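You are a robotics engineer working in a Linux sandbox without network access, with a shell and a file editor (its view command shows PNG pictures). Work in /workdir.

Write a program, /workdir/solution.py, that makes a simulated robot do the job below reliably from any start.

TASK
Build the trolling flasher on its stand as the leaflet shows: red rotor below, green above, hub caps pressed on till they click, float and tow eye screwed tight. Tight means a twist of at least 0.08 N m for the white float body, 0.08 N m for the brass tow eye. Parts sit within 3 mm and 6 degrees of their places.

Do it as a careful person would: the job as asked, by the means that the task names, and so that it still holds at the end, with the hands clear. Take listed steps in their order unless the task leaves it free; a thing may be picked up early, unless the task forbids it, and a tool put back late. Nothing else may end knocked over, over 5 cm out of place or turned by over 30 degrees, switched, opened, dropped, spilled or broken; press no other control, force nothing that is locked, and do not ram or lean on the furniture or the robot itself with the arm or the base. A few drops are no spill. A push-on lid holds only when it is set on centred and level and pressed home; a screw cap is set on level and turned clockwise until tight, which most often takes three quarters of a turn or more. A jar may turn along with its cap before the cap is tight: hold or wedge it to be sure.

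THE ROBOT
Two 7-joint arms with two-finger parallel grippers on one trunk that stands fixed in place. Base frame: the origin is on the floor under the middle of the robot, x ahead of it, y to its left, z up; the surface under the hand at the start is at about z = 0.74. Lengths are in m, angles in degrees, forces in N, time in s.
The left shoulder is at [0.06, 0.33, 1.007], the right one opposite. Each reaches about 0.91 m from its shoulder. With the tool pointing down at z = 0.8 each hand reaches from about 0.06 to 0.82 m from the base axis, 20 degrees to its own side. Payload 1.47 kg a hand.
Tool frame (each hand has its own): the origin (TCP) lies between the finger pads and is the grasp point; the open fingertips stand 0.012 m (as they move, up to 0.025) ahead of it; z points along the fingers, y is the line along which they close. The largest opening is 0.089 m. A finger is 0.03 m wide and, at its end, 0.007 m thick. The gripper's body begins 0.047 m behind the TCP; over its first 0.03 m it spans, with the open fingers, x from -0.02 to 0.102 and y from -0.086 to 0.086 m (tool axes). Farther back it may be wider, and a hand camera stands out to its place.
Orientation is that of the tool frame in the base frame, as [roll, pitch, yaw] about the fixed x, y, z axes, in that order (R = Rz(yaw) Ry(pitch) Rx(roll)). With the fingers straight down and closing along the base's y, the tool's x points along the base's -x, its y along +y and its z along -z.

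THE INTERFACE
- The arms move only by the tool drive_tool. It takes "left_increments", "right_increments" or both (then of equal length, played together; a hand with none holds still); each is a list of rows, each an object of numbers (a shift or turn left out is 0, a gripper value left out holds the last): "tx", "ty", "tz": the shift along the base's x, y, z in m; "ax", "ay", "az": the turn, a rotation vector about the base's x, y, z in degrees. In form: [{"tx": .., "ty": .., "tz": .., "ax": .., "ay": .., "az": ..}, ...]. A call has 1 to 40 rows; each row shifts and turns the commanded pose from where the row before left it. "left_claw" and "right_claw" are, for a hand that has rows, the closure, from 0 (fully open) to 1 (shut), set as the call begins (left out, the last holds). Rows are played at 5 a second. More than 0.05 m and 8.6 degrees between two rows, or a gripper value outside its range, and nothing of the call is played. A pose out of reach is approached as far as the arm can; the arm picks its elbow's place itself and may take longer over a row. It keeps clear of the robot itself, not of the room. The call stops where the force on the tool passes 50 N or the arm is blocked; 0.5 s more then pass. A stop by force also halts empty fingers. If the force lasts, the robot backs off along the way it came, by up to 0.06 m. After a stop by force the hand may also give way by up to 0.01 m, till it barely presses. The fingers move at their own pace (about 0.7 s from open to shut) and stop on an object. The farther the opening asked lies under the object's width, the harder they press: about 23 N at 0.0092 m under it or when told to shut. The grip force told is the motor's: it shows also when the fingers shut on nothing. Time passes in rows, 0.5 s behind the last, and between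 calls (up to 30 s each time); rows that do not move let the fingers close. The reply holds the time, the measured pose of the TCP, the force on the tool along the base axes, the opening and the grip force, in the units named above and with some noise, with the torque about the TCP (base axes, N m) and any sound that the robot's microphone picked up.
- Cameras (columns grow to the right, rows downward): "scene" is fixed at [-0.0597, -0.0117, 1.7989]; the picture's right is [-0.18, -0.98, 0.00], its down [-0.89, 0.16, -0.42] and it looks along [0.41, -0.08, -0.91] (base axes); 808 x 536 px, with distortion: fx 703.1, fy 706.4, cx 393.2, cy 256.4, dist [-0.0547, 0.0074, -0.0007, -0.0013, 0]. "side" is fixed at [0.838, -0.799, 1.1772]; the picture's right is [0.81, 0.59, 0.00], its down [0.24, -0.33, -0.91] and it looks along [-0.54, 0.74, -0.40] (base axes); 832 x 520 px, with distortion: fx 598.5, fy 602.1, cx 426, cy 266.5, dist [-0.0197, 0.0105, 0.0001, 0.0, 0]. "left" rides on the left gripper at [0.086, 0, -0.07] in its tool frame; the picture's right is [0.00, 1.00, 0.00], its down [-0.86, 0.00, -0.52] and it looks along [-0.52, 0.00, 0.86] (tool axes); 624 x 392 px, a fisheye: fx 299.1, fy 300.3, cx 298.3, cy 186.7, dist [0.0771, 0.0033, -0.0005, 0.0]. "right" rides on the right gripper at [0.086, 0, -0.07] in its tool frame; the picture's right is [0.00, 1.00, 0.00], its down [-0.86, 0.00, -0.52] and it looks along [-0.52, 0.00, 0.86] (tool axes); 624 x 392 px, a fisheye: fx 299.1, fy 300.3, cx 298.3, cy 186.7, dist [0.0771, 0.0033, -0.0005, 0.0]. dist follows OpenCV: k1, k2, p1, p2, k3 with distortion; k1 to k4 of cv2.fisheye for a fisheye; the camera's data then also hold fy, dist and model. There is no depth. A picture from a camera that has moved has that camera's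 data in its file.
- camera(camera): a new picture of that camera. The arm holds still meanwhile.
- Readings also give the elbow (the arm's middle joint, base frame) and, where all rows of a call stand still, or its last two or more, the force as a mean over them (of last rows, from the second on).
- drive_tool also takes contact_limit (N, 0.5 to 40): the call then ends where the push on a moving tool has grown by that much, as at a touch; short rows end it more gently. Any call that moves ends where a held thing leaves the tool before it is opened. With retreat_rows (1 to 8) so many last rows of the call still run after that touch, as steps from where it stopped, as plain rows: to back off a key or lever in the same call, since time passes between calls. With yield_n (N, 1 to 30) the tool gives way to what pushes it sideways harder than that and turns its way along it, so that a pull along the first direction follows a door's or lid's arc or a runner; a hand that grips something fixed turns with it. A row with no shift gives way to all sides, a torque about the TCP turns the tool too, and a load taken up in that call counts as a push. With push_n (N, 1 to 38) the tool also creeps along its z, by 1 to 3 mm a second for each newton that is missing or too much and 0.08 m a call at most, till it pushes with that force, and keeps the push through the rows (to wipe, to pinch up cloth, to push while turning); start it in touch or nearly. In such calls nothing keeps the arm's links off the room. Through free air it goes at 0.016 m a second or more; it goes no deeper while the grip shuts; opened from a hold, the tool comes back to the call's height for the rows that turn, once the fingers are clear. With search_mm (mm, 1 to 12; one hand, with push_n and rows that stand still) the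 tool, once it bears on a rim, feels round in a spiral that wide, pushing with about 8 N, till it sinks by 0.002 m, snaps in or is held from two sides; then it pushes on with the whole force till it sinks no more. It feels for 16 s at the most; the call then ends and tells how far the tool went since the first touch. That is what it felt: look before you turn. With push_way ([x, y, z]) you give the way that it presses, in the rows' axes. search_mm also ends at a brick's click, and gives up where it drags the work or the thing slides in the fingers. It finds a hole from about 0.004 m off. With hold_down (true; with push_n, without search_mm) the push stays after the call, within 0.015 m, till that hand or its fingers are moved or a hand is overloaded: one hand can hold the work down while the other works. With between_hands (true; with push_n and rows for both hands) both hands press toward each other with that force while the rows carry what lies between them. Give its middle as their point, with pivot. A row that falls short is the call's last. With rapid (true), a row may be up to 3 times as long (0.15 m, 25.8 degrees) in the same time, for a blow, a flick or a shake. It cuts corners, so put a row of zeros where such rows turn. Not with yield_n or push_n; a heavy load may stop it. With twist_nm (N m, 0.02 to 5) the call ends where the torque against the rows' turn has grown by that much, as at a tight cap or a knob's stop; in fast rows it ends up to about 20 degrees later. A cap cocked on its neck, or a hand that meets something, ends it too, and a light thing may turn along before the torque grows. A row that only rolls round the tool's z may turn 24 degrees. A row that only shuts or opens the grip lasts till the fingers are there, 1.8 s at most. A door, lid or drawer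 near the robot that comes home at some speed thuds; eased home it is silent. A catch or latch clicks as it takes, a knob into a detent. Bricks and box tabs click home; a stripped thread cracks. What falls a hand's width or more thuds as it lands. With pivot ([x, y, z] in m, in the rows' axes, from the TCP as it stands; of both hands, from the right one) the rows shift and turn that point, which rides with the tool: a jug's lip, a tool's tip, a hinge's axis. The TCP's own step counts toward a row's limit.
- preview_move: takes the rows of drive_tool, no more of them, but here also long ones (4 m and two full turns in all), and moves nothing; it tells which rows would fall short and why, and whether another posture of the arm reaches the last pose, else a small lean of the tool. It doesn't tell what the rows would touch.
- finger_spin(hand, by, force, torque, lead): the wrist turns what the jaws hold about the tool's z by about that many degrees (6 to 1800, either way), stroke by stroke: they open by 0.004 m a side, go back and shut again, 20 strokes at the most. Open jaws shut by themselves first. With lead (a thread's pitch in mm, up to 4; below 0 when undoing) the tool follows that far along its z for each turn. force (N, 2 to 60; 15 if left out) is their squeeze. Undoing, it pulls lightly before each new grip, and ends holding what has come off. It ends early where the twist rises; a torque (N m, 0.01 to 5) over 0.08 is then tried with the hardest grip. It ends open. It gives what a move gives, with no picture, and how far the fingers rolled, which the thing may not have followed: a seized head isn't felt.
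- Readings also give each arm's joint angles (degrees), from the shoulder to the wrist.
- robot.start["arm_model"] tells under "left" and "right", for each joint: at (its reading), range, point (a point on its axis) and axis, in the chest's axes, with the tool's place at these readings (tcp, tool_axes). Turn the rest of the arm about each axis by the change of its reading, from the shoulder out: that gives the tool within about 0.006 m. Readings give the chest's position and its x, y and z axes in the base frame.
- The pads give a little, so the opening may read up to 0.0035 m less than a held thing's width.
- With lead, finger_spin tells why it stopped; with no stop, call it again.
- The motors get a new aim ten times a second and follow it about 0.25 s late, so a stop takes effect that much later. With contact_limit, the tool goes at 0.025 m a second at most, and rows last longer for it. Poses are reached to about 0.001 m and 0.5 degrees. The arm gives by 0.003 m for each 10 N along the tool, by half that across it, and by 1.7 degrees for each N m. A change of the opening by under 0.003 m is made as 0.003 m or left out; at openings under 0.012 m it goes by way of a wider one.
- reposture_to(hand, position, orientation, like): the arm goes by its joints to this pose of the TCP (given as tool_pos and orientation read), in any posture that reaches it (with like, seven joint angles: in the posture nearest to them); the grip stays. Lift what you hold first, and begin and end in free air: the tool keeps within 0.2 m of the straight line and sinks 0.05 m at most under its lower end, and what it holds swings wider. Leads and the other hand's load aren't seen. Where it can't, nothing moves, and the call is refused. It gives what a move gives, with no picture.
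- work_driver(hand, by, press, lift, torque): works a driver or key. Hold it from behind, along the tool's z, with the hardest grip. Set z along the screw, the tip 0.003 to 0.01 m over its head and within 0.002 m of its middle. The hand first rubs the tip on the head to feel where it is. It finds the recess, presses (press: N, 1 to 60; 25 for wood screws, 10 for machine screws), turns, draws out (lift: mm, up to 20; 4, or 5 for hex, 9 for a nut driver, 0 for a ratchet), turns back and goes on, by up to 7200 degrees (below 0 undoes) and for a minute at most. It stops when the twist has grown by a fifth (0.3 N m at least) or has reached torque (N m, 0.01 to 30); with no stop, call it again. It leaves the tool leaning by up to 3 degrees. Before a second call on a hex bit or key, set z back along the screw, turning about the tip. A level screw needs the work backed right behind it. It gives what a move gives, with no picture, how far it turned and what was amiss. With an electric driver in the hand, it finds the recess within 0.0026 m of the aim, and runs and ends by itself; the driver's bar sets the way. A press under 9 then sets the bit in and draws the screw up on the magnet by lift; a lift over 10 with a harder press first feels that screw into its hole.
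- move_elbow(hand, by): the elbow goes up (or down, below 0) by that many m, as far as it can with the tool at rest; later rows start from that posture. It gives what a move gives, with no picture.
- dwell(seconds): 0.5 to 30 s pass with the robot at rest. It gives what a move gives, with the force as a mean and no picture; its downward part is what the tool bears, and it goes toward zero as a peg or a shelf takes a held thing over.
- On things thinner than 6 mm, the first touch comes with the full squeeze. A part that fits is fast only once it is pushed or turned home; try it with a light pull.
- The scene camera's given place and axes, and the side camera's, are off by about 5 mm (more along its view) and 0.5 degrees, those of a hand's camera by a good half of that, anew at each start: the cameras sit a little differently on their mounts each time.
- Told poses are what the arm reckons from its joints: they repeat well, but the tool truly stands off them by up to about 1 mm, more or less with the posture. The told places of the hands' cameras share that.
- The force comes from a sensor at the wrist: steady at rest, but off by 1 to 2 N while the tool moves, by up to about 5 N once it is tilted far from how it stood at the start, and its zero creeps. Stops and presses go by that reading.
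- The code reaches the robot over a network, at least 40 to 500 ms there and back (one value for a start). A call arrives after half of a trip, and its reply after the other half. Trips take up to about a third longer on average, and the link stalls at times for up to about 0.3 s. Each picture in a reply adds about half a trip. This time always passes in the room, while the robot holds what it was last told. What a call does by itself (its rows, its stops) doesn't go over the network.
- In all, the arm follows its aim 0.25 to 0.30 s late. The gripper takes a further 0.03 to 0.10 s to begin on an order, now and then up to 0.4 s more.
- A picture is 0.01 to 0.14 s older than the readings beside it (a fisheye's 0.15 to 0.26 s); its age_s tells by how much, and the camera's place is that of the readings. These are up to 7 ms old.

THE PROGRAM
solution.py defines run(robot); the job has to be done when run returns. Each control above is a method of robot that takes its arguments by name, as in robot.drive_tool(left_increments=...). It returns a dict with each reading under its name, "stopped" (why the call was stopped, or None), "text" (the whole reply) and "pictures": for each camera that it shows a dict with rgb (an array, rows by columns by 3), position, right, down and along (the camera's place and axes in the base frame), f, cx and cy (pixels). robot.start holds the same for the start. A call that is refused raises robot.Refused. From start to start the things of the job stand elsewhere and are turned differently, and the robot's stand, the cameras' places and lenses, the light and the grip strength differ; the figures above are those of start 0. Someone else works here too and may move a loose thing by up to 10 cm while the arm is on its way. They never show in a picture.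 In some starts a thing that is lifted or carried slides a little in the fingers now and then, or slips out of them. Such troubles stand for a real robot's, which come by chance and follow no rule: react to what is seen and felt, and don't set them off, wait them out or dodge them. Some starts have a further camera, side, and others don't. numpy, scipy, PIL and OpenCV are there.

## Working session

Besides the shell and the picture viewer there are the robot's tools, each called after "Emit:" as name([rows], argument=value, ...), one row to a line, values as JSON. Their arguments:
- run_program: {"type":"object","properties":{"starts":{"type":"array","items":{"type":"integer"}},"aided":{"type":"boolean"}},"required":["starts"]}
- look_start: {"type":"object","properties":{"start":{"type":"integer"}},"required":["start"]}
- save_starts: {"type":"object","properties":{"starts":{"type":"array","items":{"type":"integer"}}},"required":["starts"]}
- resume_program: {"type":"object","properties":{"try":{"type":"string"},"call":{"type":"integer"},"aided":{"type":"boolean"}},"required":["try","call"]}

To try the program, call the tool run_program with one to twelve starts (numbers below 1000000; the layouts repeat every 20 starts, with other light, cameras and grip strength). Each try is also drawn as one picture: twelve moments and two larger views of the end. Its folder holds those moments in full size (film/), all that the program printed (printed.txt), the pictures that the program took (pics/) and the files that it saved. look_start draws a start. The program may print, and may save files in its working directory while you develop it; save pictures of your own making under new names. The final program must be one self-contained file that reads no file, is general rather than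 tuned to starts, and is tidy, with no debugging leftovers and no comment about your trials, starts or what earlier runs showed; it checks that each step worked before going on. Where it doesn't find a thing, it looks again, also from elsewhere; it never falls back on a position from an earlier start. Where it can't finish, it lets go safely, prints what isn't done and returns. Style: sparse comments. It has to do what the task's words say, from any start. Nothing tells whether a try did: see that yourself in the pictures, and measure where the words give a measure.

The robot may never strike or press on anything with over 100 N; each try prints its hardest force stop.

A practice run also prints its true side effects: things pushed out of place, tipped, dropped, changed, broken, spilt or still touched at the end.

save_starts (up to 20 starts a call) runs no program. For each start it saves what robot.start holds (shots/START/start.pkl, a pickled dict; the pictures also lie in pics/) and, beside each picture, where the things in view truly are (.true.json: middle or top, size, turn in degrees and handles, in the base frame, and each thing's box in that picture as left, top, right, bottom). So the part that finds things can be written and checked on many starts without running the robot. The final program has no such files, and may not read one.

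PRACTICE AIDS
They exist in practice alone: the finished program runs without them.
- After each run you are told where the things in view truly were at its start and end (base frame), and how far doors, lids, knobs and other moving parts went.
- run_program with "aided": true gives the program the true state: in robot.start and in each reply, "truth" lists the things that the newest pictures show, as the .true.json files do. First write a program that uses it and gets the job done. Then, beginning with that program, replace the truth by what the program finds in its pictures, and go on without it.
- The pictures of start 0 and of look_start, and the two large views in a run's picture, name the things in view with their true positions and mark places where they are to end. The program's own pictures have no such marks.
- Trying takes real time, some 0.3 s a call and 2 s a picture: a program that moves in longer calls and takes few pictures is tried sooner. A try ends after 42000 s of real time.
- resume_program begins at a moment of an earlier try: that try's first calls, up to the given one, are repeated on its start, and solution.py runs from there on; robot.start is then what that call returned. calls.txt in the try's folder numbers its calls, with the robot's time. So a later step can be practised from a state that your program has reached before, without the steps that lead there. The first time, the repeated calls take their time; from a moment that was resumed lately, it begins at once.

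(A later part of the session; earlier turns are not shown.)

```bash
cd /workdir; cat src/d_view.py src/f_find.py
```

```text
# ------------------------------------------------------------------ vision

LUMA_CHROMA = np.array([[0.3, 0.5, 0.2], [1.0, -1.0, 0.0], [0.35, 0.35, -0.7]], np.float32)


# Colours as lines in the plane of log(red / green) and log(blue / green), with the mat's colour as the reference.
MAT_TINT = np.array([-0.14, -0.16, 4.58], np.float32)
TINTS = {MAT: [(-0.16, -0.16), (-0.1, -0.16)],
         GREY: [(0.02, -0.02), (0.12, -0.15)],
         WOOD: [(0.18, -0.3), (0.28, -0.43)],
         GREEN: [(-0.27, -0.3), (-1.2, -0.75), (-0.6, -1.2), (-0.2, -0.45)],
         RED: [(0.6, -0.12), (1.6, -0.25), (1.4, -0.7), (0.75, -0.25)],
         PINK: [(0.38, 0.02), (0.8, 0.22), (1.5, 0.55)],
         GOLD: [(0.15, -0.7), (0.2, -1.7), (0.48, -1.5), (0.33, -0.7)],
         ORANGE: [(0.5, -0.5), (0.8, -0.9)]}


def tint_table():
    grid = np.stack(np.meshgrid(*[(np.arange(256) - 128) / 64] * 2, indexing='ij'), -1)
    far = np.full((256, 256, HOLE + 1), 99.0)
    for colour, line in TINTS.items():
        for a, b in itertools.pairwise(np.array(line)):
            s = np.clip((grid - a) @ (b - a) / norm(b - a) ** 2, 0, 1)
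            far[..., colour] = np.minimum(far[..., colour], np.linalg.norm(grid - a - s[..., None] * (b - a), axis=2))
    share = np.exp((far.min(2, keepdims=True) - far) / 0.025)
    return (share / share.sum(2, keepdims=True)).astype(np.float32)


TINT_TABLE = tint_table()


def tints(rgb):
    log = np.log(cv2.GaussianBlur(rgb.astype(np.float32), (0, 0), 0.6) + 8)
    return np.dstack([log[..., 0] - log[..., 1], log[..., 2] - log[..., 1], log[..., 1]])


def colour_cast(images):
    t = np.vstack([tints(rgb)[::4, ::4].reshape(-1, 3) for rgb in images])
    mat = (t[:, 0] < -0.04) & (t[:, 0] > -0.35) & (np.abs(t[:, 1] + 0.16) < 0.15) & (t[:, 2] > 3.8)
    return np.median(t[mat], 0) - MAT_TINT if mat.sum() > 200 else np.zeros(3, np.float32)


def sample(image, uv):
    flat = uv.reshape(-1, 1, 2).astype(np.float32)
    flat = np.pad(flat, ((0, -len(flat) % 64), (0, 0), (0, 0))).reshape(-1, 64, 2)
    out = cv2.remap(image, flat, None, cv2.INTER_LINEAR, borderMode=cv2.BORDER_REPLICATE)
    return out.reshape(-1, *image.shape[2:])[:uv.size // 2].reshape(*uv.shape[:-1], *image.shape[2:])


class View:
    """A picture with the camera's pose. `hands` and `blockers` are (shape, pose) pairs known to stand in it."""

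    def __init__(self, picture, cast=0.0):
        axes = np.array([picture['right'], picture['down'], picture['along']], float).T
        self.T = pose(Rotation.from_matrix(axes).as_matrix(), picture['position'])
        self.focal = np.array([picture['f'], picture['fy']], float)
        self.centre = np.array([picture['cx'], picture['cy']], float)
        self.dist = np.array(picture['dist'], float)
        self.fisheye = picture['model'] == 'fisheye'
        self.rgb = np.asarray(picture['rgb'])
        self.size = np.array(self.rgb.shape[1::-1])
        self.signal = cv2.GaussianBlur(self.rgb.astype(np.float32), (0, 0), 0.5) @ LUMA_CHROMA.T
        self.cast, self.hands, self.blockers = cast, [], []
        self.claimed = np.zeros(self.rgb.shape[:2], np.uint16)

    def codes(self):
        t = tints(self.rgb) - self.cast
        t = t * [64, 64, 255 / 0.4] + [128.5, 128.5, -3.6 * 255 / 0.4]
        glare = np.minimum(self.rgb[..., 0] - 222.0, self.rgb[..., 1] - 185.0) * 12
        return np.clip(np.dstack([t, glare]), 0, 255).astype(np.uint8)

    def share(self, colours, at=...):
        """How far pixels belong to the colours. Glare counts as brass."""
        a, b, light, glare = np.moveaxis(self.codes[at], -1, 0)
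        pale = np.equal(colours, PALE)
        share = TINT_TABLE[a, b, np.where(pale, GREY, colours)] * np.where(pale, light / np.float32(255), 1)
        return np.maximum(share, np.equal(colours, GOLD) * glare / np.float32(255))

    def free(self, colours, at=...):
        return self.claimed[at] >> colours & 1 == 0

    @property
    def eye(self):
        return self.T[:3, 3]

    def stretch(self, t):
        k, s = self.dist, t * t
        if self.fisheye:
            return 1 + s * (k[0] + s * (k[1] + s * (k[2] + s * k[3])))
        return 1 + s * (k[0] + s * k[1])

    def project(self, points):
        q = (points - self.eye) @ self.T[:3, :3]
        r = np.hypot(q[..., 0], q[..., 1]) + 1e-12
        t = np.arctan2(r, q[..., 2])
        t = np.minimum(t, 1.6) if self.fisheye else np.tan(np.minimum(t, 1.0))
        return q[..., :2] * (t * self.stretch(t) / r)[..., None] * self.focal + self.centre

    def rays(self, uv):
        xy = (np.asarray(uv, float) - self.centre) / self.focal
        r = np.hypot(xy[..., 0], xy[..., 1]) + 1e-12
        t = r
        for _ in range(10):
            t = r / self.stretch(t)
        t = t if self.fisheye else np.arctan(t)
        return np.concatenate([xy * (np.sin(t) / r)[..., None], np.cos(t)[..., None]], -1) @ self.T[:3, :3].T

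    def on_level(self, uv, z):
        ray = self.rays(uv)
        return self.eye + ray * ((z - self.eye[2]) / np.minimum(ray[..., 2], -1e-3))[..., None]

    def shows(self, points, margin=3, sunk=0.8 * MM):
        uv = self.project(points)
        ok = ((uv > margin) & (uv < self.size - 1 - margin)).all(-1)
        for shape, T in self.hands + self.blockers:
            eye, local = apply(inv(T), self.eye), apply(inv(T), points)
            near = ok & (np.linalg.norm(np.cross(unit(local - eye), shape.middle - eye), axis=1) < shape.radius)
            if near.any():
                ok[near] = ~shape.hides(eye, local[near], -sunk)
        return ok

    def cover(self, shape, T, samples=1500):
        """Pixels that the shape covers, its colour there, and the area (square mm) that each stands for."""
        uv = self.project(apply(T, shape.vertices))
        size = norm(apply(T, shape.middle) - self.eye) / self.focal[0]
        step = max(1, round(shape.radius / size / math.sqrt(samples)))
        low, high = np.maximum(uv.min(0) - 2, 0) // step * step, np.minimum(uv.max(0) + 3, self.size)
        uv = np.mgrid[int(low[0]):max(int(high[0]), int(low[0])):step, int(low[1]):max(int(high[1]), int(low[1])):step]
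        uv = uv.reshape(2, -1).T
        rays = self.rays(uv)
        depths = shape.depths(apply(inv(T), self.eye), rays @ T[:3, :3])
        i = np.flatnonzero(np.isfinite(depths.min(1)))
        i = i[self.shows(self.eye + rays[i] * depths[i].min(1)[:, None])]
        return uv[i], shape.colours[depths[i].argmin(1)], (step * size / MM) ** 2

    def agreement(self, uv, colours):
        u, v = np.clip(uv[..., 0], 0, self.size[0] - 1), np.clip(uv[..., 1], 0, self.size[1] - 1)
        counts = self.free(colours, (v, u)) & (u == uv[..., 0]) & (v == uv[..., 1])
        return counts * (2 * self.share(colours, (v, u)) - 1)

    def claim(self, shape, T):
        """Marks the shape's pixels as explained."""
        for vertices, colour in shape.solids:
            points = apply(T, vertices)
            if ((points - self.eye) @ self.T[:3, 2]).min() > 0.01:
                mask = np.zeros(self.rgb.shape[:2], np.uint8)
                hull = cv2.convexHull(self.project(points).round().astype(np.int32))
                cv2.polylines(cv2.fillConvexPoly(mask, hull, 1), [hull], True, 1, 4)
                for c in {PINK: (PINK, RED), GREY: (GREY, PALE), PALE: (PALE, GOLD), ORANGE: (ORANGE, GOLD)}.get(colour, (colour,)):
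                    self.claimed[mask > 0] |= 1 << c


class Outline:
    """The edges of a shape that a view shows, and where the picture has them."""

    def __init__(self, view, shape, T):
        eye = apply(inv(T), view.eye)
        ray = unit(shape.edge - eye)
        f1, f2 = (ray * shape.n1).sum(1), (ray * shape.n2).sum(1)
        limb = f1 * f2 < 0
        i = np.flatnonzero(limb | (shape.sharp & (np.maximum(f1, f2) < -0.12)))
        i = i[np.abs((ray[i] * shape.along[i]).sum(1)) < 0.95]
        i = i[~shape.hides(eye, shape.edge[i])]
        self.possible = shape.weight[i].sum()
        i = i[view.shows(apply(T, shape.edge[i]))]
        side = unit(np.cross(shape.along[i], ray[i]))
        side *= np.where((side * (shape.n1[i] + shape.n2[i])).sum(1) < 0, -1, 1)[:, None]
        self.view, self.index = view, i
        self.points, self.side = shape.edge[i], side
        self.colour, self.weight = shape.edge_colour[i], shape.weight[i]
        self.outer = limb[i] & ~shape.hides(eye, self.points + side * 0.7 * MM, 1.0)
        self.uv = view.project(apply(T, self.points))
        self.tangent = unit(view.project(apply(T, self.points + shape.along[i] * 0.1 * MM)) - self.uv)
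        self.across = self.tangent[:, ::-1] * [1, -1]
        step = ((view.project(apply(T, self.points + side * 0.1 * MM)) - self.uv) * self.across).sum(1)
        self.across *= np.sign(step)[:, None]
        self.scale = np.abs(step) / (0.1 * MM)

    def measure(self, reach):
        """Sets each point's offset (pixels) to the likeliest edge within reach, and that edge's strength."""
        s = np.arange(-reach - 1.5, reach + 1.6, 0.5)
        line = self.uv[:, None] + self.across[:, None] * s[:, None]
        colours = sum(sample(self.view.signal, line + k * self.tangent[:, None]) for k in (-1, 0, 1)) / 3
        slope = np.linalg.norm(colours[:, 3:] - colours[:, :-3], axis=2) / (0.4 + colours[:, 2:-1, 0] / 200)
        s = (s[3:] + s[:-3])[1:-1] / 2
        before, here, after = slope[:, :-2], slope[:, 1:-1], slope[:, 2:]
        merit = np.where((here >= before) & (here > after), np.sqrt(here), 0) * np.exp(-(s / reach) ** 2)
        k = merit.argmax(1)
        n = np.arange(len(k))
        a, b, c = before[n, k], here[n, k], after[n, k]
        self.offset = s[k] + np.clip(0.25 * (a - c) / np.minimum(a - 2 * b + c, -1e-6), -0.3, 0.3)
        self.strength = np.where(merit[n, k] > 0, np.clip((b - 3) / 15, 0, 1), 0)

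    def search(self, reach):
        """Sets the offsets by the one shift of the whole outline that lays it best on edges."""
        s = np.arange(-1.5 * reach - 2, 1.5 * reach + 2.1, 0.5)
        colours = sample(self.view.signal, self.uv[:, None] + self.across[:, None] * s[:, None])
        slope = np.linalg.norm(colours[:, 3:] - colours[:, :-3], axis=2) / (0.4 + colours[:, 2:-1, 0] / 200)
        shifts = np.mgrid[-reach:reach + 1, -reach:reach + 1].reshape(2, -1).T
        offsets = shifts @ self.across.T
        found = np.clip((slope - 3) / 15, 0, 1)[np.arange(len(slope)), ((offsets - s[0] - 0.5) * 2).astype(int)]
        merit = found @ (self.weight * np.where(self.outer | (self.colour == HOLE), 1, 0.5))
        best = (merit * (1 - 0.1 * (shifts ** 2).sum(1) / reach ** 2)).argmax()
        self.offset, self.strength = offsets[best], found[best]


# ----------------------------------------------------------- finding parts

TABLE = 0.74


def orientations(axes, spins, period=360, along=Z):
    """Rotations that point `along` all round the sphere, each with several turns about it."""
    k = np.arange(axes)
    tilt, azimuth = np.arccos(1 - 2 * k / (axes - 1)), k * 2.39996
    spin = Rotation.from_rotvec(np.outer(np.arange(spins) * period / spins, Z), degrees=True).as_matrix()
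    R = Rotation.from_euler('yz', np.c_[tilt, azimuth]).as_matrix()[:, None] @ spin
    return R.reshape(-1, 3, 3) @ (np.eye(3) if along is Z else swing(along, Z))


SIGHTS = orientations(120, 1)[:, :, 2]


class Kind:
    """A sort of part.

    `core` (mm) is the middle of its thickest piece, which has the colour `colour` and looks `girth` mm thick.
    It repeats itself every `spin` degrees about its z (0: round) and lies at rest with one of `ups` upward.
    """

    def __init__(self, name, shape, colour, core, girth, turns, spin, ups):
        self.name, self.shape, self.colour = name, shape, colour
        self.sort = name.split()[-1]
        self.core, self.girth, self.turns, self.spin, self.ups = np.array(core) * MM, girth, turns, spin, ups
        probes = []
        for c in set(shape.colours):
            skin = shape.skin[shape.skin[:, 6] == c]
            skin = skin[np.lexsort(np.round(skin[:, [0, 3, 4, 5]].T / [[0.001], [0.7], [0.7], [0.7]]))]
            probes.append(skin[np.unique(np.linspace(0, len(skin) - 1, 56).astype(int))])
            probes[-1][:, 7] *= skin[:, 7].sum() / probes[-1][:, 7].sum() / MM ** 2 * (0.5 if c == PALE else 1)
        probes = np.vstack(probes)
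        self.probes, self.probe_colours = probes[:, :3] - self.core, probes[:, 6].astype(int)
        self.probe_areas = np.array([np.maximum(probes[:, 3:6] @ sight, 0) * probes[:, 7]
                                     * ~shape.hides(sight, probes[:, :3]) for sight in SIGHTS])
        height = {'vane': 11, 'hub': 11.5, 'cap': 1.5}.get(self.sort)
        self.flip = height and pose(turn(X * 180), Z * height * MM)


class Thing:
    def __init__(self, kind, T, lie='free', merit=0.0):
        self.kind, self.shape, self.T, self.lie, self.merit = kind, kind.shape, T, lie, merit

    @property
    def core(self):
        return apply(self.T, self.kind.core)


VANE_TURNS, DISC_TURNS = orientations(260, 12, along=X), orientations(60, 1)
KINDS = {kind.name: kind for kind in [
    Kind('keel', KEEL, GOLD, (0, 0, 16), (4, 20), orientations(150, 8, 180), 180, (Z, X, Y)),
    Kind('bead', BEAD, PINK, (0, 0, 6), (3, 10), DISC_TURNS, 0, (Z, X)),
    Kind('float', FLOAT, PALE, (0, 0, 25), (8, 20), orientations(500, 1), 0, (Z,)),
    Kind('eye', EYE, GOLD, (0, 0, 17), (2.4, 16), orientations(80, 6, 180), 180, (Z, unit([0, 0.97, -0.22]))),
    *[kind for name, colour in (('red', RED), ('green', GREEN)) for kind in (
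        Kind(name + ' hub', hub_shape(colour), colour, (0, 0, 7), (7, 34), DISC_TURNS, 90, (Z, -Z)),
        Kind(name + ' cap', cap_shape(colour), colour, (0, 0, 2), (7, 28), DISC_TURNS, 0, (Z, -Z)),
        Kind(name + ' vane', vane_shape(colour), colour, (1.5, 0, 4), (3, 13), VANE_TURNS, 360, ()))]]}


def judge(shape, T, views, offsets=None):
    """How well the pictures bear a pose out.

    Gives a merit, the shares of its colours and of its edges that are there, and the edges' part of the merit.
    """
    sums = np.full(4, 1e-6)
    for k, view in enumerate(views):
        S = T if offsets is None else shifted(T, offsets[k])
        uv, colours, area = view.cover(shape, S)
        weight = area * np.where(colours == PALE, 0.5, 1)
        sums[:2] += view.agreement(uv, colours) @ weight, weight.sum()
        line = Outline(view, shape, S)
        if len(line.uv) > 3:
            line.measure(2)
            weight = line.weight * shape.spacing * np.where(line.outer | (line.colour == HOLE), 1, 0.5)
            sums[2:] += (line.strength * np.exp(-(line.offset / 0.9) ** 2)) @ weight, weight.sum()
    agree, area, found, length = sums / len(views)
    return agree + 3 * (found - 0.4 * length), (1 + agree / area) / 2, found / length, found - 0.4 * length


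def rough_merit(kind, R, core, views, room):
    """Colour agreement for many poses at once, given by rotation and place of the core."""
    points = core[:, None] + kind.probes @ R.transpose(0, 2, 1)
    merit = 0
    for view in views:
        areas = kind.probe_areas[((view.eye - core.mean(0)) @ R @ SIGHTS.T).argmax(1)]
        merit = merit + (view.agreement((view.project(points) + 0.5).astype(int), kind.probe_colours) * areas).sum(1)
    merit = merit / len(views)
    sunk = np.maximum(0, -room.support(points[:, ::2]).min(1) / MM - 2)
    return merit - np.abs(merit) * np.minimum(0.04 * sunk, 1)


def guesses(kind, core, views, room, R, count, flat=False):
    """Distinct poses near a place that the colours speak for, starting from the rotations R."""
    rng, found = np.random.default_rng(0), []
    merit = rough_merit(kind, R, np.tile(core, (len(R), 1)), views, room)
    while len(found) < count and merit.max() > -1e9:
        best, place = R[merit.argmax()], core
        alike = R[:, :, 2] @ best[:, 2] > 0.85
        if kind.spin > 90:
            side = R[:, :, 0] @ best[:, 0]
            alike &= (np.abs(side) if kind.spin == 180 else side) > 0.85
        merit[alike] = -np.inf
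        for size in (1, 1, 0.7, 0.5, 0.3, 0.2):
            steps = rng.normal(size=(40, 6)) * size * (np.arange(40) > 0)[:, None] * ((0, 0, 1, 1, 1, 0) if flat else 1)
            tried = Rotation.from_rotvec(steps[:, :3] * 8, degrees=True).as_matrix() @ best
            places = place + steps[:, 3:] * 2.5 * MM
            value = rough_merit(kind, tried, places, views, room)
            best, place = tried[value.argmax()], places[value.argmax()]
        found.append((value.max(), kind, pose(best, place - best @ kind.core), 'flat' if flat else 'free'))
    return found


def candidates(kind, core, views, room):
    """Rough poses of a part near a place: lying anyhow, flat on a support, or in a socket."""
    lowest = ((kind.shape.vertices - kind.core) @ kind.turns[:, 2].T).min(0) + core[2]
    found = guesses(kind, core, views, room, kind.turns[lowest > min(TABLE - 0.015, np.quantile(lowest, 0.8))], 6)
    for up, level in itertools.product(kind.ups, room.LEVELS):
        height = level - ((kind.shape.vertices - kind.core) @ up).min()
        if abs(height - core[2]) < 0.014:
            yaws = [0] if kind.spin <= 90 and abs(up[2]) == 1 else range(0, 360, 12)
            R = np.array([turn(Z * yaw) @ swing(up, Z) for yaw in yaws])
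            found += guesses(kind, np.r_[core[:2], height], views, room, R, 1, flat=True)
    seats = [T for T in room.seats(kind) if norm(apply(T, kind.core) - core) < 0.014]
    return found, [(kind, T, 'seated') for T in seats]


def best_spin(kind, T, views):
    """A hub's turn about its axis: where its four holes are darkest."""
    spins = np.arange(0, 90, 3.0)
    a = np.radians(spins[:, None] + 90 * np.arange(4)).ravel()
    up = (views[0].eye - T[:3, 3]) @ T[:3, 2] > 0
    points = apply(T, np.c_[HOLE_RADIUS * np.cos(a), HOLE_RADIUS * np.sin(a), np.full(len(a), 0.0117 * up)])
    light = 0
    for view in views:
        seen = view.shows(points) & ~kind.shape.hides(apply(inv(T), view.eye), apply(inv(T), points))
        value = np.log(sample(view.signal, view.project(points))[:, 0] + 8)
        if seen.any():
            light = light + np.where(seen, value - value[seen].mean(), 0)
    light = np.broadcast_to(light, len(a)).reshape(-1, 4).sum(1)
    return T @ pose(turn(Z * spins[sum(np.roll(light, k) for k in range(-3, 4)).argmin()]))


SLACKS = {'free': (5, 5, 5, 20, 20, 20), 'flat': (5, 5, 0.3, 0.2, 0.2, 20), 'seated': (3, 3, 0.4, 1.5, 1.5, 4)}


def settle(kind, T, lie, views, room):
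    """Fits a rough pose closely. A pose that is at rest counts for more, one that floats or sinks in for less."""
    T = refine(kind.shape, T, views, (4, 3, 2), SLACKS[lie], play=0.7)[0]
    if kind.spin == 90:
        T = best_spin(kind, T, views)
    T, offsets = refine(kind.shape, T, views, (2.5, 2, 2), SLACKS[lie], play=0.7)
    merit, colours, edges, _ = judge(kind.shape, T, views, offsets)
    clear = 0 if lie == 'seated' else room.support(apply(T, kind.shape.cloud)).min() / MM
    merit *= (1 if lie == 'free' else 1.06) - np.clip(0.04 * (abs(clear) - 1.5), 0, 0.15 if clear > 0 else 0.9)
    return Thing(kind, T, lie, merit if colours > 0.7 and edges > 0.3 else 0)


def identify(kinds, core, views, room, known=None, thorough=False):
    """The kind and pose that explain the pictures best near a place."""
    rough, poses = [], [(known.kind, known.T, known.lie)] if known else []
    for kind in kinds:
        found, seated = candidates(kind, core, views, room)
        rough += found
        poses += seated
        for shift in (X, -X, Y, -Y, Z, -Z) if thorough else ():
            rough += candidates(kind, core + 7 * MM * shift, views, room)[0]
    rough.sort(key=lambda r: -r[0])
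    rough = [r[1:] for r in rough if r[0] >= rough[0][0] - 0.3 * abs(rough[0][0])]
    poses += [r for r in rough if r[2] == 'free'][:16 if thorough else 4] + [r for r in rough if r[2] == 'flat'][:3]
    best = max((settle(*p, views, room) for p in poses), key=lambda thing: thing.merit)
    if best.kind.flip is None:
        return best
    return max(best, settle(best.kind, best.T @ best.kind.flip, 'free', views, room), key=lambda thing: thing.merit)


def views_of(point, views, count=5):
    seeing = [v for v in views if v.shows(point[None], 10, 8 * MM)[0]]
    return sorted(seeing, key=lambda v: norm(v.eye - point))[:count]


def patches(colour, views, allowed):
    """Middles and half widths (mm) of the unexplained patches of a colour, widest first."""
    depth = []
    for view in views:
        share = view.share(colour) + (view.share(ORANGE) if colour == PALE else 0)
        mask = cv2.morphologyEx(((share > 0.5) & view.free(colour)).astype(np.uint8), cv2.MORPH_CLOSE, np.ones((3, 3)))
        depth.append(cv2.GaussianBlur(cv2.distanceTransform(mask, cv2.DIST_L2, 5), (0, 0), 1))

    def width(points):
        widths = np.full((len(views), len(points)), np.nan)
        for view, d, row in zip(views, depth, widths):
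            far = np.linalg.norm(points - view.eye, axis=1)
            if far.min() < 0.45:
                seen = view.shows(points, 6) & (far < 0.45)
                row[seen] = (sample(d, view.project(points)) * far / view.focal[0] / MM)[seen]
        count = np.isfinite(widths).sum(0)
        return np.where(count > 1, (np.nansum(np.sqrt(widths), 0) / np.maximum(count, 1)) ** 2, 0)

    found = []
    for view, d in zip(views, depth):
        v, u = np.nonzero((d == cv2.dilate(d, np.ones((15, 15)))) & (d > (6 if colour == PALE else 2)))
        rough = view.on_level(np.c_[u, v], TABLE + 0.015)
        for k in np.flatnonzero(allowed(rough) & (np.linalg.norm(rough - view.eye, axis=1) < 0.42)):
            if any(norm(np.cross(p - view.eye, unit(rough[k] - view.eye))) < (w + 3) * MM for p, w in found):
                continue
            points = view.on_level(np.c_[u, v][k], TABLE + np.arange(3, 60, 3) * MM)
            points = points[width(points).argmax()] + 2 * MM * box(*[range(-2, 3)] * 3)
            widths = width(points)
            if widths.max() > 2.4 and allowed(points[widths.argmax()][None])[0]:
                found.append((points[widths.argmax()], widths.max()))
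    return sorted(found, key=lambda f: -f[1])


def find_things(kinds, views, room):
    things = []
    for view in views:
        uv = np.moveaxis(np.indices(view.size[::-1] // 4)[::-1], 0, -1) * 4 + 2
        outside = cv2.resize(1 - room.allows(view.on_level(uv, TABLE)).astype(np.uint16), view.size.tolist(),
                             interpolation=cv2.INTER_NEAREST)
        view.claimed |= outside << PALE | outside << GOLD
    for colour in (RED, GREEN, PINK, PALE, GOLD):
        tried = []
        while any(kind.colour == colour for kind in kinds):
            before = len(things)
            for core, width in patches(colour, views, room.allows):
                fitting = [k for k in kinds if k.girth[0] < width < k.girth[1]
                           and (k.colour == colour or (k.sort, colour) == ('eye', PALE))]
                near = views_of(core, views)
                taken = any(t.shape.distance(apply(inv(t.T), core[None]))[0] < 2 * MM for t in things)
                if not fitting or len(near) < 2 or taken or any(norm(core - p) < 5 * MM for p in tried):
                    continue
                tried.append(core)
                thing = identify(fitting, core, near, room)
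                if thing.merit > 60:
                    things.append(thing)
                    for view in views:
                        view.claim(thing.shape, thing.T)
            if len(things) == before:
                break
    return things
```

```bash
cd /workdir; cat src/h_arm.py; cat dev/devtools.py dev/logwrap.py dev/mk.sh dev/build.sh dev/sub.py dev/mock.py dev/mont.py; cat tmp/ed.py | head -20
```

```text
# -------------------------------------------------------------------- arms

HOME = np.array([0, 0, 0, 110, 0, 70, 0.0])
DOWN = np.diag([-1.0, 1.0, -1.0])


def lean_and_yaw(R):
    """Splits tool orientations into a lean from straight down (rotation vector) and a yaw."""
    z = R[..., 2]
    axis = np.cross(-Z, z)
    lean = unit(axis + 1e-9 * X) * np.degrees(np.arctan2(np.linalg.norm(axis, axis=-1), -z[..., 2]))[..., None]
    upright = Rotation.from_rotvec(-lean, degrees=True).as_matrix() @ R @ DOWN
    return lean, np.degrees(np.arctan2(upright[..., 1, 0], upright[..., 0, 0]))


class Chain:
    """Kinematics of one arm, for many postures at once."""

    def __init__(self, model, chest):
        self.at, self.range = np.array(model['at']), np.array(model['range'])
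        self.axes = unit(np.array(model['axis'])) @ chest[:3, :3].T
        self.points = apply(chest, np.array(model['point']))
        self.tool = chest @ pose(Rotation.from_matrix(np.array(model['tool_axes']).T).as_matrix(), model['tcp'])
        self.skew = np.array([np.cross(np.eye(3), a) for a in self.axes])
        self.shoulder = self.points[0]
        T, _, axes = self.forward(HOME[None])
        self.home_azimuth = heading(T[0, :3, 3] - self.shoulder)
        self.home_yaw = lean_and_yaw(T[0, :3, :3])[1]
        self.sense = np.sign(axes[0, [0, 6], 2])

    def forward(self, q):
        a = np.radians(q - self.at)[..., None, None]
        turns = np.eye(3) + np.sin(a) * self.skew + (1 - np.cos(a)) * (self.skew @ self.skew)
        R, p = np.broadcast_to(np.eye(3), (len(q), 3, 3)), np.zeros((len(q), 3))
        points, axes = np.empty((len(q), 7, 3)), np.empty((len(q), 7, 3))
        for i in range(7):
            points[:, i], axes[:, i] = R @ self.points[i] + p, R @ self.axes[i]
            R = R @ turns[:, i]
            p = points[:, i] - R @ self.points[i]
        T = np.zeros((len(q), 4, 4))
        T[:, :3, :3], T[:, :3, 3], T[:, 3, 3] = R @ self.tool[:3, :3], R @ self.tool[:3, 3] + p, 1
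        return T, points, axes

    def azimuth(self, T):
        wrist = T[..., :3, 3] - 0.22 * T[..., :3, 2] - self.shoulder
        return np.degrees(np.arctan2(wrist[..., 1], wrist[..., 0]))

    def roll(self, T):
        """Yaw of the tool from the middle of the wrist's range."""
        return wrap(lean_and_yaw(T[..., :3, :3])[1] - self.home_yaw - self.azimuth(T) + self.home_azimuth)

    def descend(self, q, goals):
        pull = np.array([0, 0, 2e-5, 0, 3e-6, 0, 0])
        for _ in range(18):
            T, points, axes = self.forward(q)
            miss = np.c_[goals[:, :3, 3] - T[:, :3, 3],
                         0.2 * Rotation.from_matrix(goals[:, :3, :3] @ T[:, :3, :3].transpose(0, 2, 1)).as_rotvec()]
            J = np.concatenate([np.cross(axes, T[:, None, :3, 3] - points), 0.2 * axes], 2)
            H = J @ J.transpose(0, 2, 1) + np.diag(pull + 1e-4)
            step = np.linalg.solve(H, J @ miss[..., None] - (10 * pull * np.radians(q))[..., None])[..., 0]
            q = q + np.degrees(step) * np.minimum(1, 0.5 / (np.abs(step).max(1, keepdims=True) + 1e-9))
            q = np.c_[np.clip(q, *self.range.T)[:, :6], wrap(q[:, 6])]
        room = np.minimum(q - self.range[:, 0], self.range[:, 1] - q)
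        cost = 2 * (np.maximum(0, 1 - room / [45, 45, 45, 25, 45, 45, 45]) ** 2).sum(1) + (q[:, 4] / 110) ** 2
        cost += 0.4 * np.maximum(0, 1 - np.abs(q[:, 5]) / 25) + np.maximum(0, 1 - q[:, 3] / 60) ** 2 * 8
        bad = (np.linalg.norm(miss, axis=1) > 0.005) | (room.min(1) < 9) | (q[:, 3] < 30)
        return q, np.where(bad, np.inf, cost)

    def solve(self, goals):
        """Elbow-up postures for the tool poses, and a cost for each (infinite where out of reach)."""
        seed = np.tile(HOME, (len(goals), 1))
        seed[:, 0] = self.sense[0] * wrap(self.azimuth(goals) - self.home_azimuth)
        seed[:, 6] = self.sense[1] * self.roll(goals)
        q, cost = self.descend(seed, goals)
        twisted = np.flatnonzero(np.abs(q[:, 4]) > 90)
        if len(twisted):
            seed = q[twisted] * [1, 1, 1, 1, 1, -1, 1] - np.sign(q[twisted, 4:5]) * [0, 0, 0, 0, 180, 0, 180]
            other, other_cost = self.descend(seed, goals[twisted])
            better = other_cost < cost[twisted]
            q[twisted[better]], cost[twisted[better]] = other[better], other_cost[better]
        return q, cost

    def posture(self, T):
        q, cost = self.solve(T[None])
        return q[0] if np.isfinite(cost[0]) else None

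    def balls(self, q):
        """Middles of the balls (of BALL_RADII) that stand for the arm and its gripper."""
        (T,), (p,), (axes,) = self.forward(q[None])
        forearm = axes[4] * np.sign(axes[4] @ (p[4] - p[3]))
        return np.vstack([(p[1] + p[2]) / 2, p[2], p[3], p[4] - np.outer([0.32, 0.24, 0.16, 0.08, 0], forearm),
                          apply(T, [[0, 0, -0.25], [0, 0, -0.17], [0, 0, -0.08], [0, 0, -0.01], [0.086, 0, -0.075]])])


BALL_RADII = np.array([70, 80, 85, 70, 65, 65, 70, 70, 55, 50, 90, 50, 30]) * MM
ARM_BALLS = np.arange(len(BALL_RADII)) < 8




# ---- development only
import pickle as _pickle, time as _time, traceback as _tb, os as _os
_state = {'n': 0, 'time': 0, 'file': None, 'shown': 0}
_NAMED = {**{'kind ' + n: k for n, k in KINDS.items()}, **{'shape ' + n: k.shape for n, k in KINDS.items()},
          'STAND': STAND, 'TRAY': TRAY, 'KEEL_TRAY': KEEL_TRAY}


class _P(_pickle.Pickler):
    def persistent_id(self, o):
        if isinstance(o, (Kind, Shape)):
            return next((n for n, x in _NAMED.items() if x is o), None)


class _U(_pickle.Unpickler):
    def persistent_load(self, n):
        return _NAMED[n]

    def find_class(self, module, name):
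        return globals()[name] if name in ('Thing', 'Room') else super().find_class(module, name)


def _plain(o):
    if isinstance(o, (Thing, Room)): return ('@' + type(o).__name__, _plain(o.__dict__))
    if isinstance(o, dict): return {k: _plain(v) for k, v in o.items()}
    if isinstance(o, (list, tuple)): return type(o)(_plain(v) for v in o)
    return o


def _rich(o):
    if isinstance(o, tuple) and len(o) == 2 and isinstance(o[0], str) and o[0].startswith('@'):
        x = object.__new__(globals()[o[0][1:]]); x.__dict__.update(_rich(o[1])); return x
    if isinstance(o, dict): return {k: _rich(v) for k, v in o.items()}
    if isinstance(o, (list, tuple)): return type(o)(_rich(v) for v in o)
    return o


def save_state(f, o):
    with open(f, 'wb') as h: _P(h).dump(_plain(o))


def load_state(f):
    with open(f, 'rb') as h: return _rich(_U(h).load())


def note(*what):
    with np.printoptions(precision=2, suppress=True, linewidth=200):
        text = f"[{_state['n']} t{_state['time']:.0f} c{_time.process_time():.0f}] " + ' '.join(str(round(float(w), 2) if isinstance(w, (float, np.floating)) else w) for w in what)
    text = text.replace('np.float64', '')
    text = __import__('re').sub(r'(\.\d\d)\d+', r'\1', text)
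    text = ' '.join(text.split(' ')) if '\n' in text else ' '.join(text.split())
    if _state['file']:
        with open(_state['file'], 'a') as f: print(text, file=f)
    elif _os.environ.get('NOTES'): print(text)


def _crop(c, T, half, n, items, gamma=0.75):
    a = unit(T - c.eye); up = Z if abs(a[2]) < 0.97 else -c.T[:3, 1]; r = unit(np.cross(a, up)); d = np.cross(a, r)
    g = np.linspace(-half, half, n); A, B = np.meshgrid(g, g)
    uv = c.project(T + A.reshape(-1, 1) * r + B.reshape(-1, 1) * d).reshape(n, n, 2).astype(np.float32)
    im = (255 * (cv2.remap(c.rgb, uv[..., 0], uv[..., 1], cv2.INTER_CUBIC) / 255.) ** gamma).astype(np.uint8)
    for k, (shape, S) in enumerate(items):
        o = Outline(c, shape, S); P = apply(S, o.points) - c.eye; P = P * (norm(T - c.eye) / (P @ a))[:, None] + c.eye - T
        for p in P:
            x, y = (p @ r + half) / (2 * half) * (n - 1), (p @ d + half) / (2 * half) * (n - 1)
            cv2.circle(im, (int(x * 16), int(y * 16)), 10, [(0, 255, 255), (255, 255, 0), (255, 255, 255)][k % 3], -1, cv2.LINE_AA, 4)
    return im


def show(name, views, items, centre, half=0.04, n=300):
    if not _state['file']: return
    im = np.hstack([_crop(v, centre, half, n, items) for v in views])
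    cv2.putText(im, f"{_state['n']} {name}", (2, 12), 0, 0.45, (255, 255, 255))
    _state['shown'] += 1
    cv2.imwrite(f"show_{_state['n']:04d}_{_state['shown']:03d}_{name.replace(' ', '_')}.jpg", im[..., ::-1], [cv2.IMWRITE_JPEG_QUALITY, 92])


def checkpoint(job):
    note('======== step', len(job.tower.parts), job.tower.wanted.name)
    if _state['file']:
        save_state(f"state_{_state['n']:04d}.pkl", dict(room=job.room, loose=job.loose, parts=job.tower.parts, surveys=job.surveys,
                   hands={h.name: {k: getattr(h, k) for k in ('mount', 'cast', 'bias', 'held', 'grip', 'width', 'sets', 'told', 'q', 'opening')} for h in job.hands}))


def resumed(make, robot):
    if not robot.start.get('time', 1) or not _os.path.exists('/workdir/tmp/resume.txt'):
        return make(robot)
    import glob
    name, n = open('/workdir/tmp/resume.txt').read().split()
    now, robot.start = robot.start, _pickle.load(open(f'/workdir/shots/{int(name.split("start")[1].split("_")[0]) % 20}/start.pkl', 'rb'))
    with open(f'/workdir/runs/{name}/log.pkl', 'rb') as f:
        first = _pickle.load(f)[2]
    if 'arm_model' in first: robot.start = first
    job, state = make(robot), load_state(f'/workdir/runs/{name}/state_{int(n):04d}.pkl')
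    job.room = job.tower.room = state['room']
    job.loose, job.tower.parts, job.surveys = state['loose'], state['parts'], state['surveys']
    for h in job.hands: h.__dict__.update(state['hands'][h.name])
    job.rig.call('dwell', seconds=0.5)
    return job


# ---- development only


class _Logged:
    def __init__(self, robot):
        self.robot, self.Refused, self.start = robot, robot.Refused, robot.start
        self.file = open('log.pkl', 'wb')
        self.n = 0
        self.keep('start', {}, robot.start)

    def keep(self, name, args, reply):
        if isinstance(reply, dict):
            reply = dict(reply)
            if 'pictures' in reply:
                reply['pictures'] = {k: {a: b for a, b in v.items() if a != 'rgb'} for k, v in reply['pictures'].items()}
        _pickle.dump((name, args, reply, _time.process_time()), self.file)
        self.file.flush()

    def __getattr__(self, name):
        def call(**args):
            try:
                reply = getattr(self.robot, name)(**args)
            except self.robot.Refused as e:
                self.keep(name, args, str(e))
                self.n += 1
                raise
            self.keep(name, args, reply)
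            self.n += 1
            if isinstance(reply, dict) and 'time' in reply:
                _state['time'] = reply['time']
            _state['n'] = self.n
            return reply
        return call


_run = run


def run(robot):
    _state['file'] = 'notes.txt'
    try:
        _run(_Logged(robot))
    except Exception:
        note(_tb.format_exc())
        print(_tb.format_exc()[-700:])
    import resource
    print('cpu', round(_time.process_time()), 'calls', _state['n'], 'MB', resource.getrusage(0).ru_maxrss // 1024)
#!/bin/bash
cd /workdir; dev/build.sh; cat dev/sol.py "$@" dev/logwrap.py > solution.py; python -m pyflakes solution.py 2>/dev/null | head; python -c "import solution"
#!/bin/bash
cd /workdir; cat src/[a-z]_*.py dev/devtools.py > dev/sol.py
def sub(f,a,b,n=1):
    f='/workdir/src/'+[x for x in __import__('os').listdir('/workdir/src') if x.startswith(f+'_')][0] if len(f)==1 else f
    s=open(f).read(); assert s.count(a)>=1,(f,a); open(f,'w').write(s.replace(a,b) if n==0 else s.replace(a,b,n))
import sys; sys.path.insert(0,'/workdir/dev')
from util import *
import sol, copy
RGB={RED:(150,35,30),GREEN:(35,110,55),PINK:(190,70,105),GOLD:(160,125,35),ORANGE:(200,110,50),PALE:(185,178,168),GREY:(48,46,44),WOOD:(170,135,92),MAT:(80,94,79)}
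class Refused(Exception): pass
class Mock:
    Refused=Refused
    def __init__(s,n,seed=0):
        s.start=pickle.load(open(f'/workdir/shots/{n}/start.pkl','rb')); s.room,s.things=load_state(f'/workdir/tmp/world{n}.pkl')
        keep=[]
        for k in KINDS.values(): keep+=sorted([t for t in s.things if t.kind is k],key=lambda t:-t.merit)[:sum(a==k.name for a,_ in STEPS)]
        s.things=keep
        s.chain={h:x.chain for h,x in Rig(s).hands.items()}; s.rng=np.random.default_rng(seed)
        s.q={h:np.array(s.start[h+'_joint angles']) for h in HANDS}; s.T={h:toolpose(s.start,h) for h in HANDS}
        s.o={h:88.9 for h in HANDS}; s.held={h:None for h in HANDS}; s.t=0; s.n=0; s.pics=0; s.rays={}; s.worst=(9,'')
    def reply(s,stopped=None,**k):
        s.n+=1; sol._state['n']=s.n; sol._state['time']=s.t
        r={'stopped':stopped,'text':'','time':s.t,'sound':'click'}
        for h in HANDS:
            r.update({h+'_tool_pos':s.T[h][:3,3].copy(),h+'_orientation':Rotation.from_matrix(s.T[h][:3,:3]).as_euler('xyz',degrees=True),h+'_joint angles':s.q[h].copy(),
                      h+'_opening':s.o[h]*MM,h+'_wrist_force':np.zeros(3),h+'_moment':np.zeros(3),h+'_grasp_force':0})
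        return {**r,**k}
    def put(s,h,T):
        s.T[h]=T
        if s.held[h]: s.held[h][0].T=T@s.held[h][1]
    def audit(s,h,what):
        held=[x[0] for x in s.held.values() if x]; o=OTHER[h]
        sp=Space(s.room,bodies_of(t for t in s.things if t not in held))
        st=Stance(s.chain[h],s.T[h],s.q[h],s.o[h]); so=Stance(s.chain[o],s.T[o],s.q[o],s.o[o])
        c=min(sp.of_bodies(st.bodies,0.005),apart(st.bodies,so.bodies,0.005),Space(s.room,[],[so]).of_arms(st,0.005)+0.01)
        if c<-0.8*MM: print('  HIT',s.n,h,what,round(c/MM,1))
    def floor(s,h):
        t=s.held[h][0]; low=apply(t.T,t.shape.vertices)[:,2].min()
        if norm((t.T[:3,3]-s.room.stand[:3,3])[:2])<0.025 and t.T[2,2]>0.98:
            hs=[z for n,z in STEPS if n==t.kind.name and not (t.kind.sort=='bead' and any(x is not t and x.kind is t.kind and abs(x.T[2,3]+0.006*x.T[2,2]-0.006-TABLE-z*MM)<0.003 and norm((x.T-s.room.stand)[:2,3])<0.01 for x in s.things))]
            return t.T[2,3]-TABLE-(min(hs)+4*(t.kind.sort in('float','eye')))*MM
        return s.room.support(apply(t.T,t.shape.vertices)).min()
    def drive_tool(s,**k):
        h=next(h for h in HANDS if h+'_increments' in k); rows=k[h+'_increments']; assert 1<=len(rows)<=40; stopped=None
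        if h+'_claw' in k:
            o=88.9*(1-k[h+'_claw']); s.t+=0.6
            if s.held[h] and o>s.o[h]+1: s.held[h]=None
            if o<s.o[h] and not s.held[h]:
                for t in s.things:
                    p=apply(inv(s.T[h])@t.T,t.shape.cloud)/MM; tip=finger_tip(o); p=p[(abs(p[:,0])<14.7)&(p[:,2]<tip-1.2)&(p[:,2]>tip-40)&(abs(p[:,1])<s.o[h]/2)]
                    if len(p)>2 and np.ptp(p[:,1])>o:
                        o=np.ptp(p[:,1])-0.5
                        if not s.held[OTHER[h]]: t.T=shifted(t.T,-s.T[h][:3,1]*(p[:,1].max()+p[:,1].min())/2*MM)
                        s.held[h]=(t,inv(s.T[h])@t.T); break
            if not(s.held[h] and o<s.o[h]-20 and False): s.o[h]=o
        for r in rows:
            d=np.array([r.get(a,0) for a in('tx','ty','tz','ax','ay','az')],float); assert norm(d[:3])<=0.05 and (norm(d[3:])<=8.6 or norm(d[3:])<=24 and abs(unit(d[3:])@s.T[h][:3,2])>0.999),d
            T=pose(turn(d[3:])@s.T[h][:3,:3],s.T[h][:3,3]+d[:3]); q,c=s.chain[h].descend(s.q[h][None],T[None]); s.t+=0.2
            if gap(s.chain[h].forward(q)[0][0],T)[0]>0.006: print('  REACH',s.n,h); break
            s.q[h]=q[0]; s.put(h,T); s.audit(h,'rows')
            if s.held[h] and 'contact_limit' in k and d[2]<0 and s.floor(h)<0: s.put(h,shifted(T,-Z*s.floor(h))); stopped='touch'; break
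        s.t+=0.6; return s.reply(stopped)
    def reposture_to(s,hand,position,orientation,like):
        a,b=s.q[hand],np.array(like); s.t+=1.1+abs(a-b).max()/55
        for f in np.linspace(0,1,12)[1:-1]:
            s.q[hand]=a+f*(b-a); s.put(hand,s.chain[hand].forward(s.q[hand][None])[0][0]); s.audit(hand,'swing')
        s.q[hand]=b; s.put(hand,pose(Rotation.from_euler('xyz',orientation,degrees=True).as_matrix(),np.array(position)+s.rng.normal(size=3)*0.0003)); return s.reply()
    def finger_spin(s,hand,**k):
        if s.held[hand]:
            s.put(hand,shifted(s.T[hand],-Z*(s.floor(hand)+0.004))); s.held[hand]=None; s.o[hand]+=8
        s.t+=10; return s.reply('tight')
    def dwell(s,seconds): s.t+=seconds; return s.reply()
    def camera(s,camera):
        p=dict(s.start['pictures'][camera]); s.pics+=1; s.t+=0.25
        if camera in HANDS:
            C=s.T[camera]@MOUNT; p.update(position=C[:3,3],right=C[:3,0],down=C[:3,1],along=C[:3,2])
        v=View(p); W,H=v.size
        if camera not in s.rays: s.rays[camera]=(v.rays(np.dstack(np.meshgrid(np.arange(W),np.arange(H))))@v.T[:3,:3]).astype(np.float32)
        rays=s.rays[camera]@v.T[:3,:3].T.astype(np.float32); depth=np.where(rays[...,2]<-0.01,(TABLE-v.eye[2])/np.minimum(rays[...,2],-0.01),9); im=np.zeros((H,W,3),np.float32)+RGB[MAT]
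        P=v.eye+rays*depth[...,None]; im[(s.room.heights[Ground.cells(P)]>TABLE)|(depth>2)]=(170,160,150)
        for shape,T in s.room.fixtures+bodies_of(s.things)+[b for h in HANDS for b in gripper(s.T[h],s.o[h])[:2 if h==camera else 3]]:
            eye=apply(inv(T),v.eye); ends=np.r_[shape.starts,len(shape.planes)]
            for k,(V,c) in enumerate(shape.solids):
                V=apply(T,V)
                if ((V-v.eye)@v.T[:3,2]).min()<0.02: continue
                uv=v.project(np.vstack([V,(V+np.roll(V,1,0))/2,(V+np.roll(V,2,0))/2])); lo=np.maximum(uv.min(0)-6,0).astype(int); hi=np.minimum(uv.max(0)+7,v.size).astype(int)
                if (hi<=lo).any(): continue
                box_=np.s_[lo[1]:hi[1],lo[0]:hi[0]]; r=rays[box_]@T[:3,:3].astype(np.float32); pl=shape.planes[ends[k]:ends[k+1]].astype(np.float32)
                sl=r@pl[:,:3].T; t=-(pl[:,:3]@eye.astype(np.float32)+pl[:,3])/np.where(sl==0,1e-9,sl); e=np.where(sl<0,t,0); i=e.argmax(-1); e=e.max(-1); hit=(e<np.where(sl<0,9,t).min(-1))&(e<depth[box_])&(e>0)
                n=pl[i[hit],:3]; col=np.array(RGB[c])*(0.75+0.3*(n@T[:3,:3].T)@unit([0.4,0.25,0.9]))[:,None]
                pt=eye+r[hit]*e[hit][:,None]
                for loop,side in shape.rims:
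                    L=loop*MM; ins=(abs((pt-L[0])@side)<1e-4)&(np.cross(np.roll(L,1,0)-L,pt[:,None]-L)@side*np.sign(np.cross(L[-1]-L[0],L.mean(0)-L[0])@side)>0).all(1); col[ins]*=0.4
                im[box_][hit]=col; depth[box_][hit]=e[hit]
        p['rgb']=(cv2.GaussianBlur(im,(0,0),0.6)+s.rng.normal(size=im.shape)*1.5).clip(0,255).astype(np.uint8); s.n+=1
        return {'pictures':{camera:p},'stopped':None}
if __name__=='__main__':
    import os,shutil
    for n in map(int,sys.argv[1:]):
        d=f'/workdir/tmp/mock{n}'; shutil.rmtree(d,ignore_errors=True); os.makedirs(d); os.chdir(d); sol._state['file']='notes.txt'
        if not os.environ.get('SHOW'): sol.show=lambda *a,**k:None
        m=Mock(n); job=Job(m); t0=time.process_time()
        if not os.environ.get('SURVEY'):
            def survey():
                job.room=job.tower.room=job.room or copy.deepcopy(m.room,{id(x):x for x in(TRAY,KEEL_TRAY)}); job.surveys+=1
                job.loose=[Thing(t.kind,t.T.copy(),t.lie,t.merit) for t in m.things if norm((t.T-m.room.stand)[:2,3])>0.025]
            job.survey=survey
            for h in job.hands: T=perch(0.42,0.38*h.side,0.97); h.reposture(T,h.chain.posture(T))
        print('start',n,end=' ')
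        job.build(); print('  sim',round(m.t),'calls',m.n,'pics',m.pics,'cpu',round(time.process_time()-t0))
        os.system('grep -h SETBACK notes.txt | head -5')
import sys,glob,cv2,numpy as np,re
# mont.py RUN PATTERN [lo hi] [cols] -> tmp/m.jpg
run,pat=sys.argv[1:3]; lo,hi=(int(sys.argv[3]),int(sys.argv[4])) if len(sys.argv)>4 else (0,9999); W=int(sys.argv[5]) if len(sys.argv)>5 else 1440
F=[f for f in sorted(glob.glob(f'/workdir/runs/{run}/show_*.jpg')) if re.search(pat,f.split('/')[-1]) and lo<=int(f.split('show_')[1][:4])<=hi]
rows=[[]]
for f in F:
    im=cv2.imread(f)
    if rows[-1] and sum(i.shape[1] for i in rows[-1])+im.shape[1]>W: rows.append([])
    rows[-1].append(im)
w=max(sum(i.shape[1] for i in r) for r in rows); out=[]
for r in rows:
    h=max(i.shape[0] for i in r); x=np.hstack([np.pad(i,((0,h-i.shape[0]),(0,0),(0,0))) for i in r]); out.append(np.pad(x,((0,0),(0,w-x.shape[1]),(0,0))))
cv2.imwrite('/workdir/tmp/m.jpg',np.vstack(out),[cv2.IMWRITE_JPEG_QUALITY,92]); print(len(F),np.vstack(out).shape)
import sys; sys.path.insert(0,'dev')
from sub import sub
sub('j',"GAPE, LEEWAY = 3.5, 2.5","GAPE, LEEWAY = 2.5, 2.5")
sub('j',"""                *[(turn(Z * a) @ X, 14, face(z=(0, 7.5)), 2, 0.5) for a in (0, 45, 90, 135)]]""",
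"""                (X, 26, face(y=(-2, 2), z=(13, 19)), 3, 1), (Z, 29.7, face(x=(-6, 6), y=(-2, 2), z=(14.85, 14.85)), 3, 1.2),
                *[(turn(Z * a) @ X, 14, face(z=(0, 7.5)), 1.5, 0.5) for a in range(0, 180, 30)]]""")
sub('c',"(lathe((7, 0), (7, 8)), GOLD), (plate, GOLD)], holes)","(lathe((7, 0), (7, 8)), GOLD), (plate, GOLD)], holes + [(lathe((2.4, 0), sides=12), -Z)])")
```

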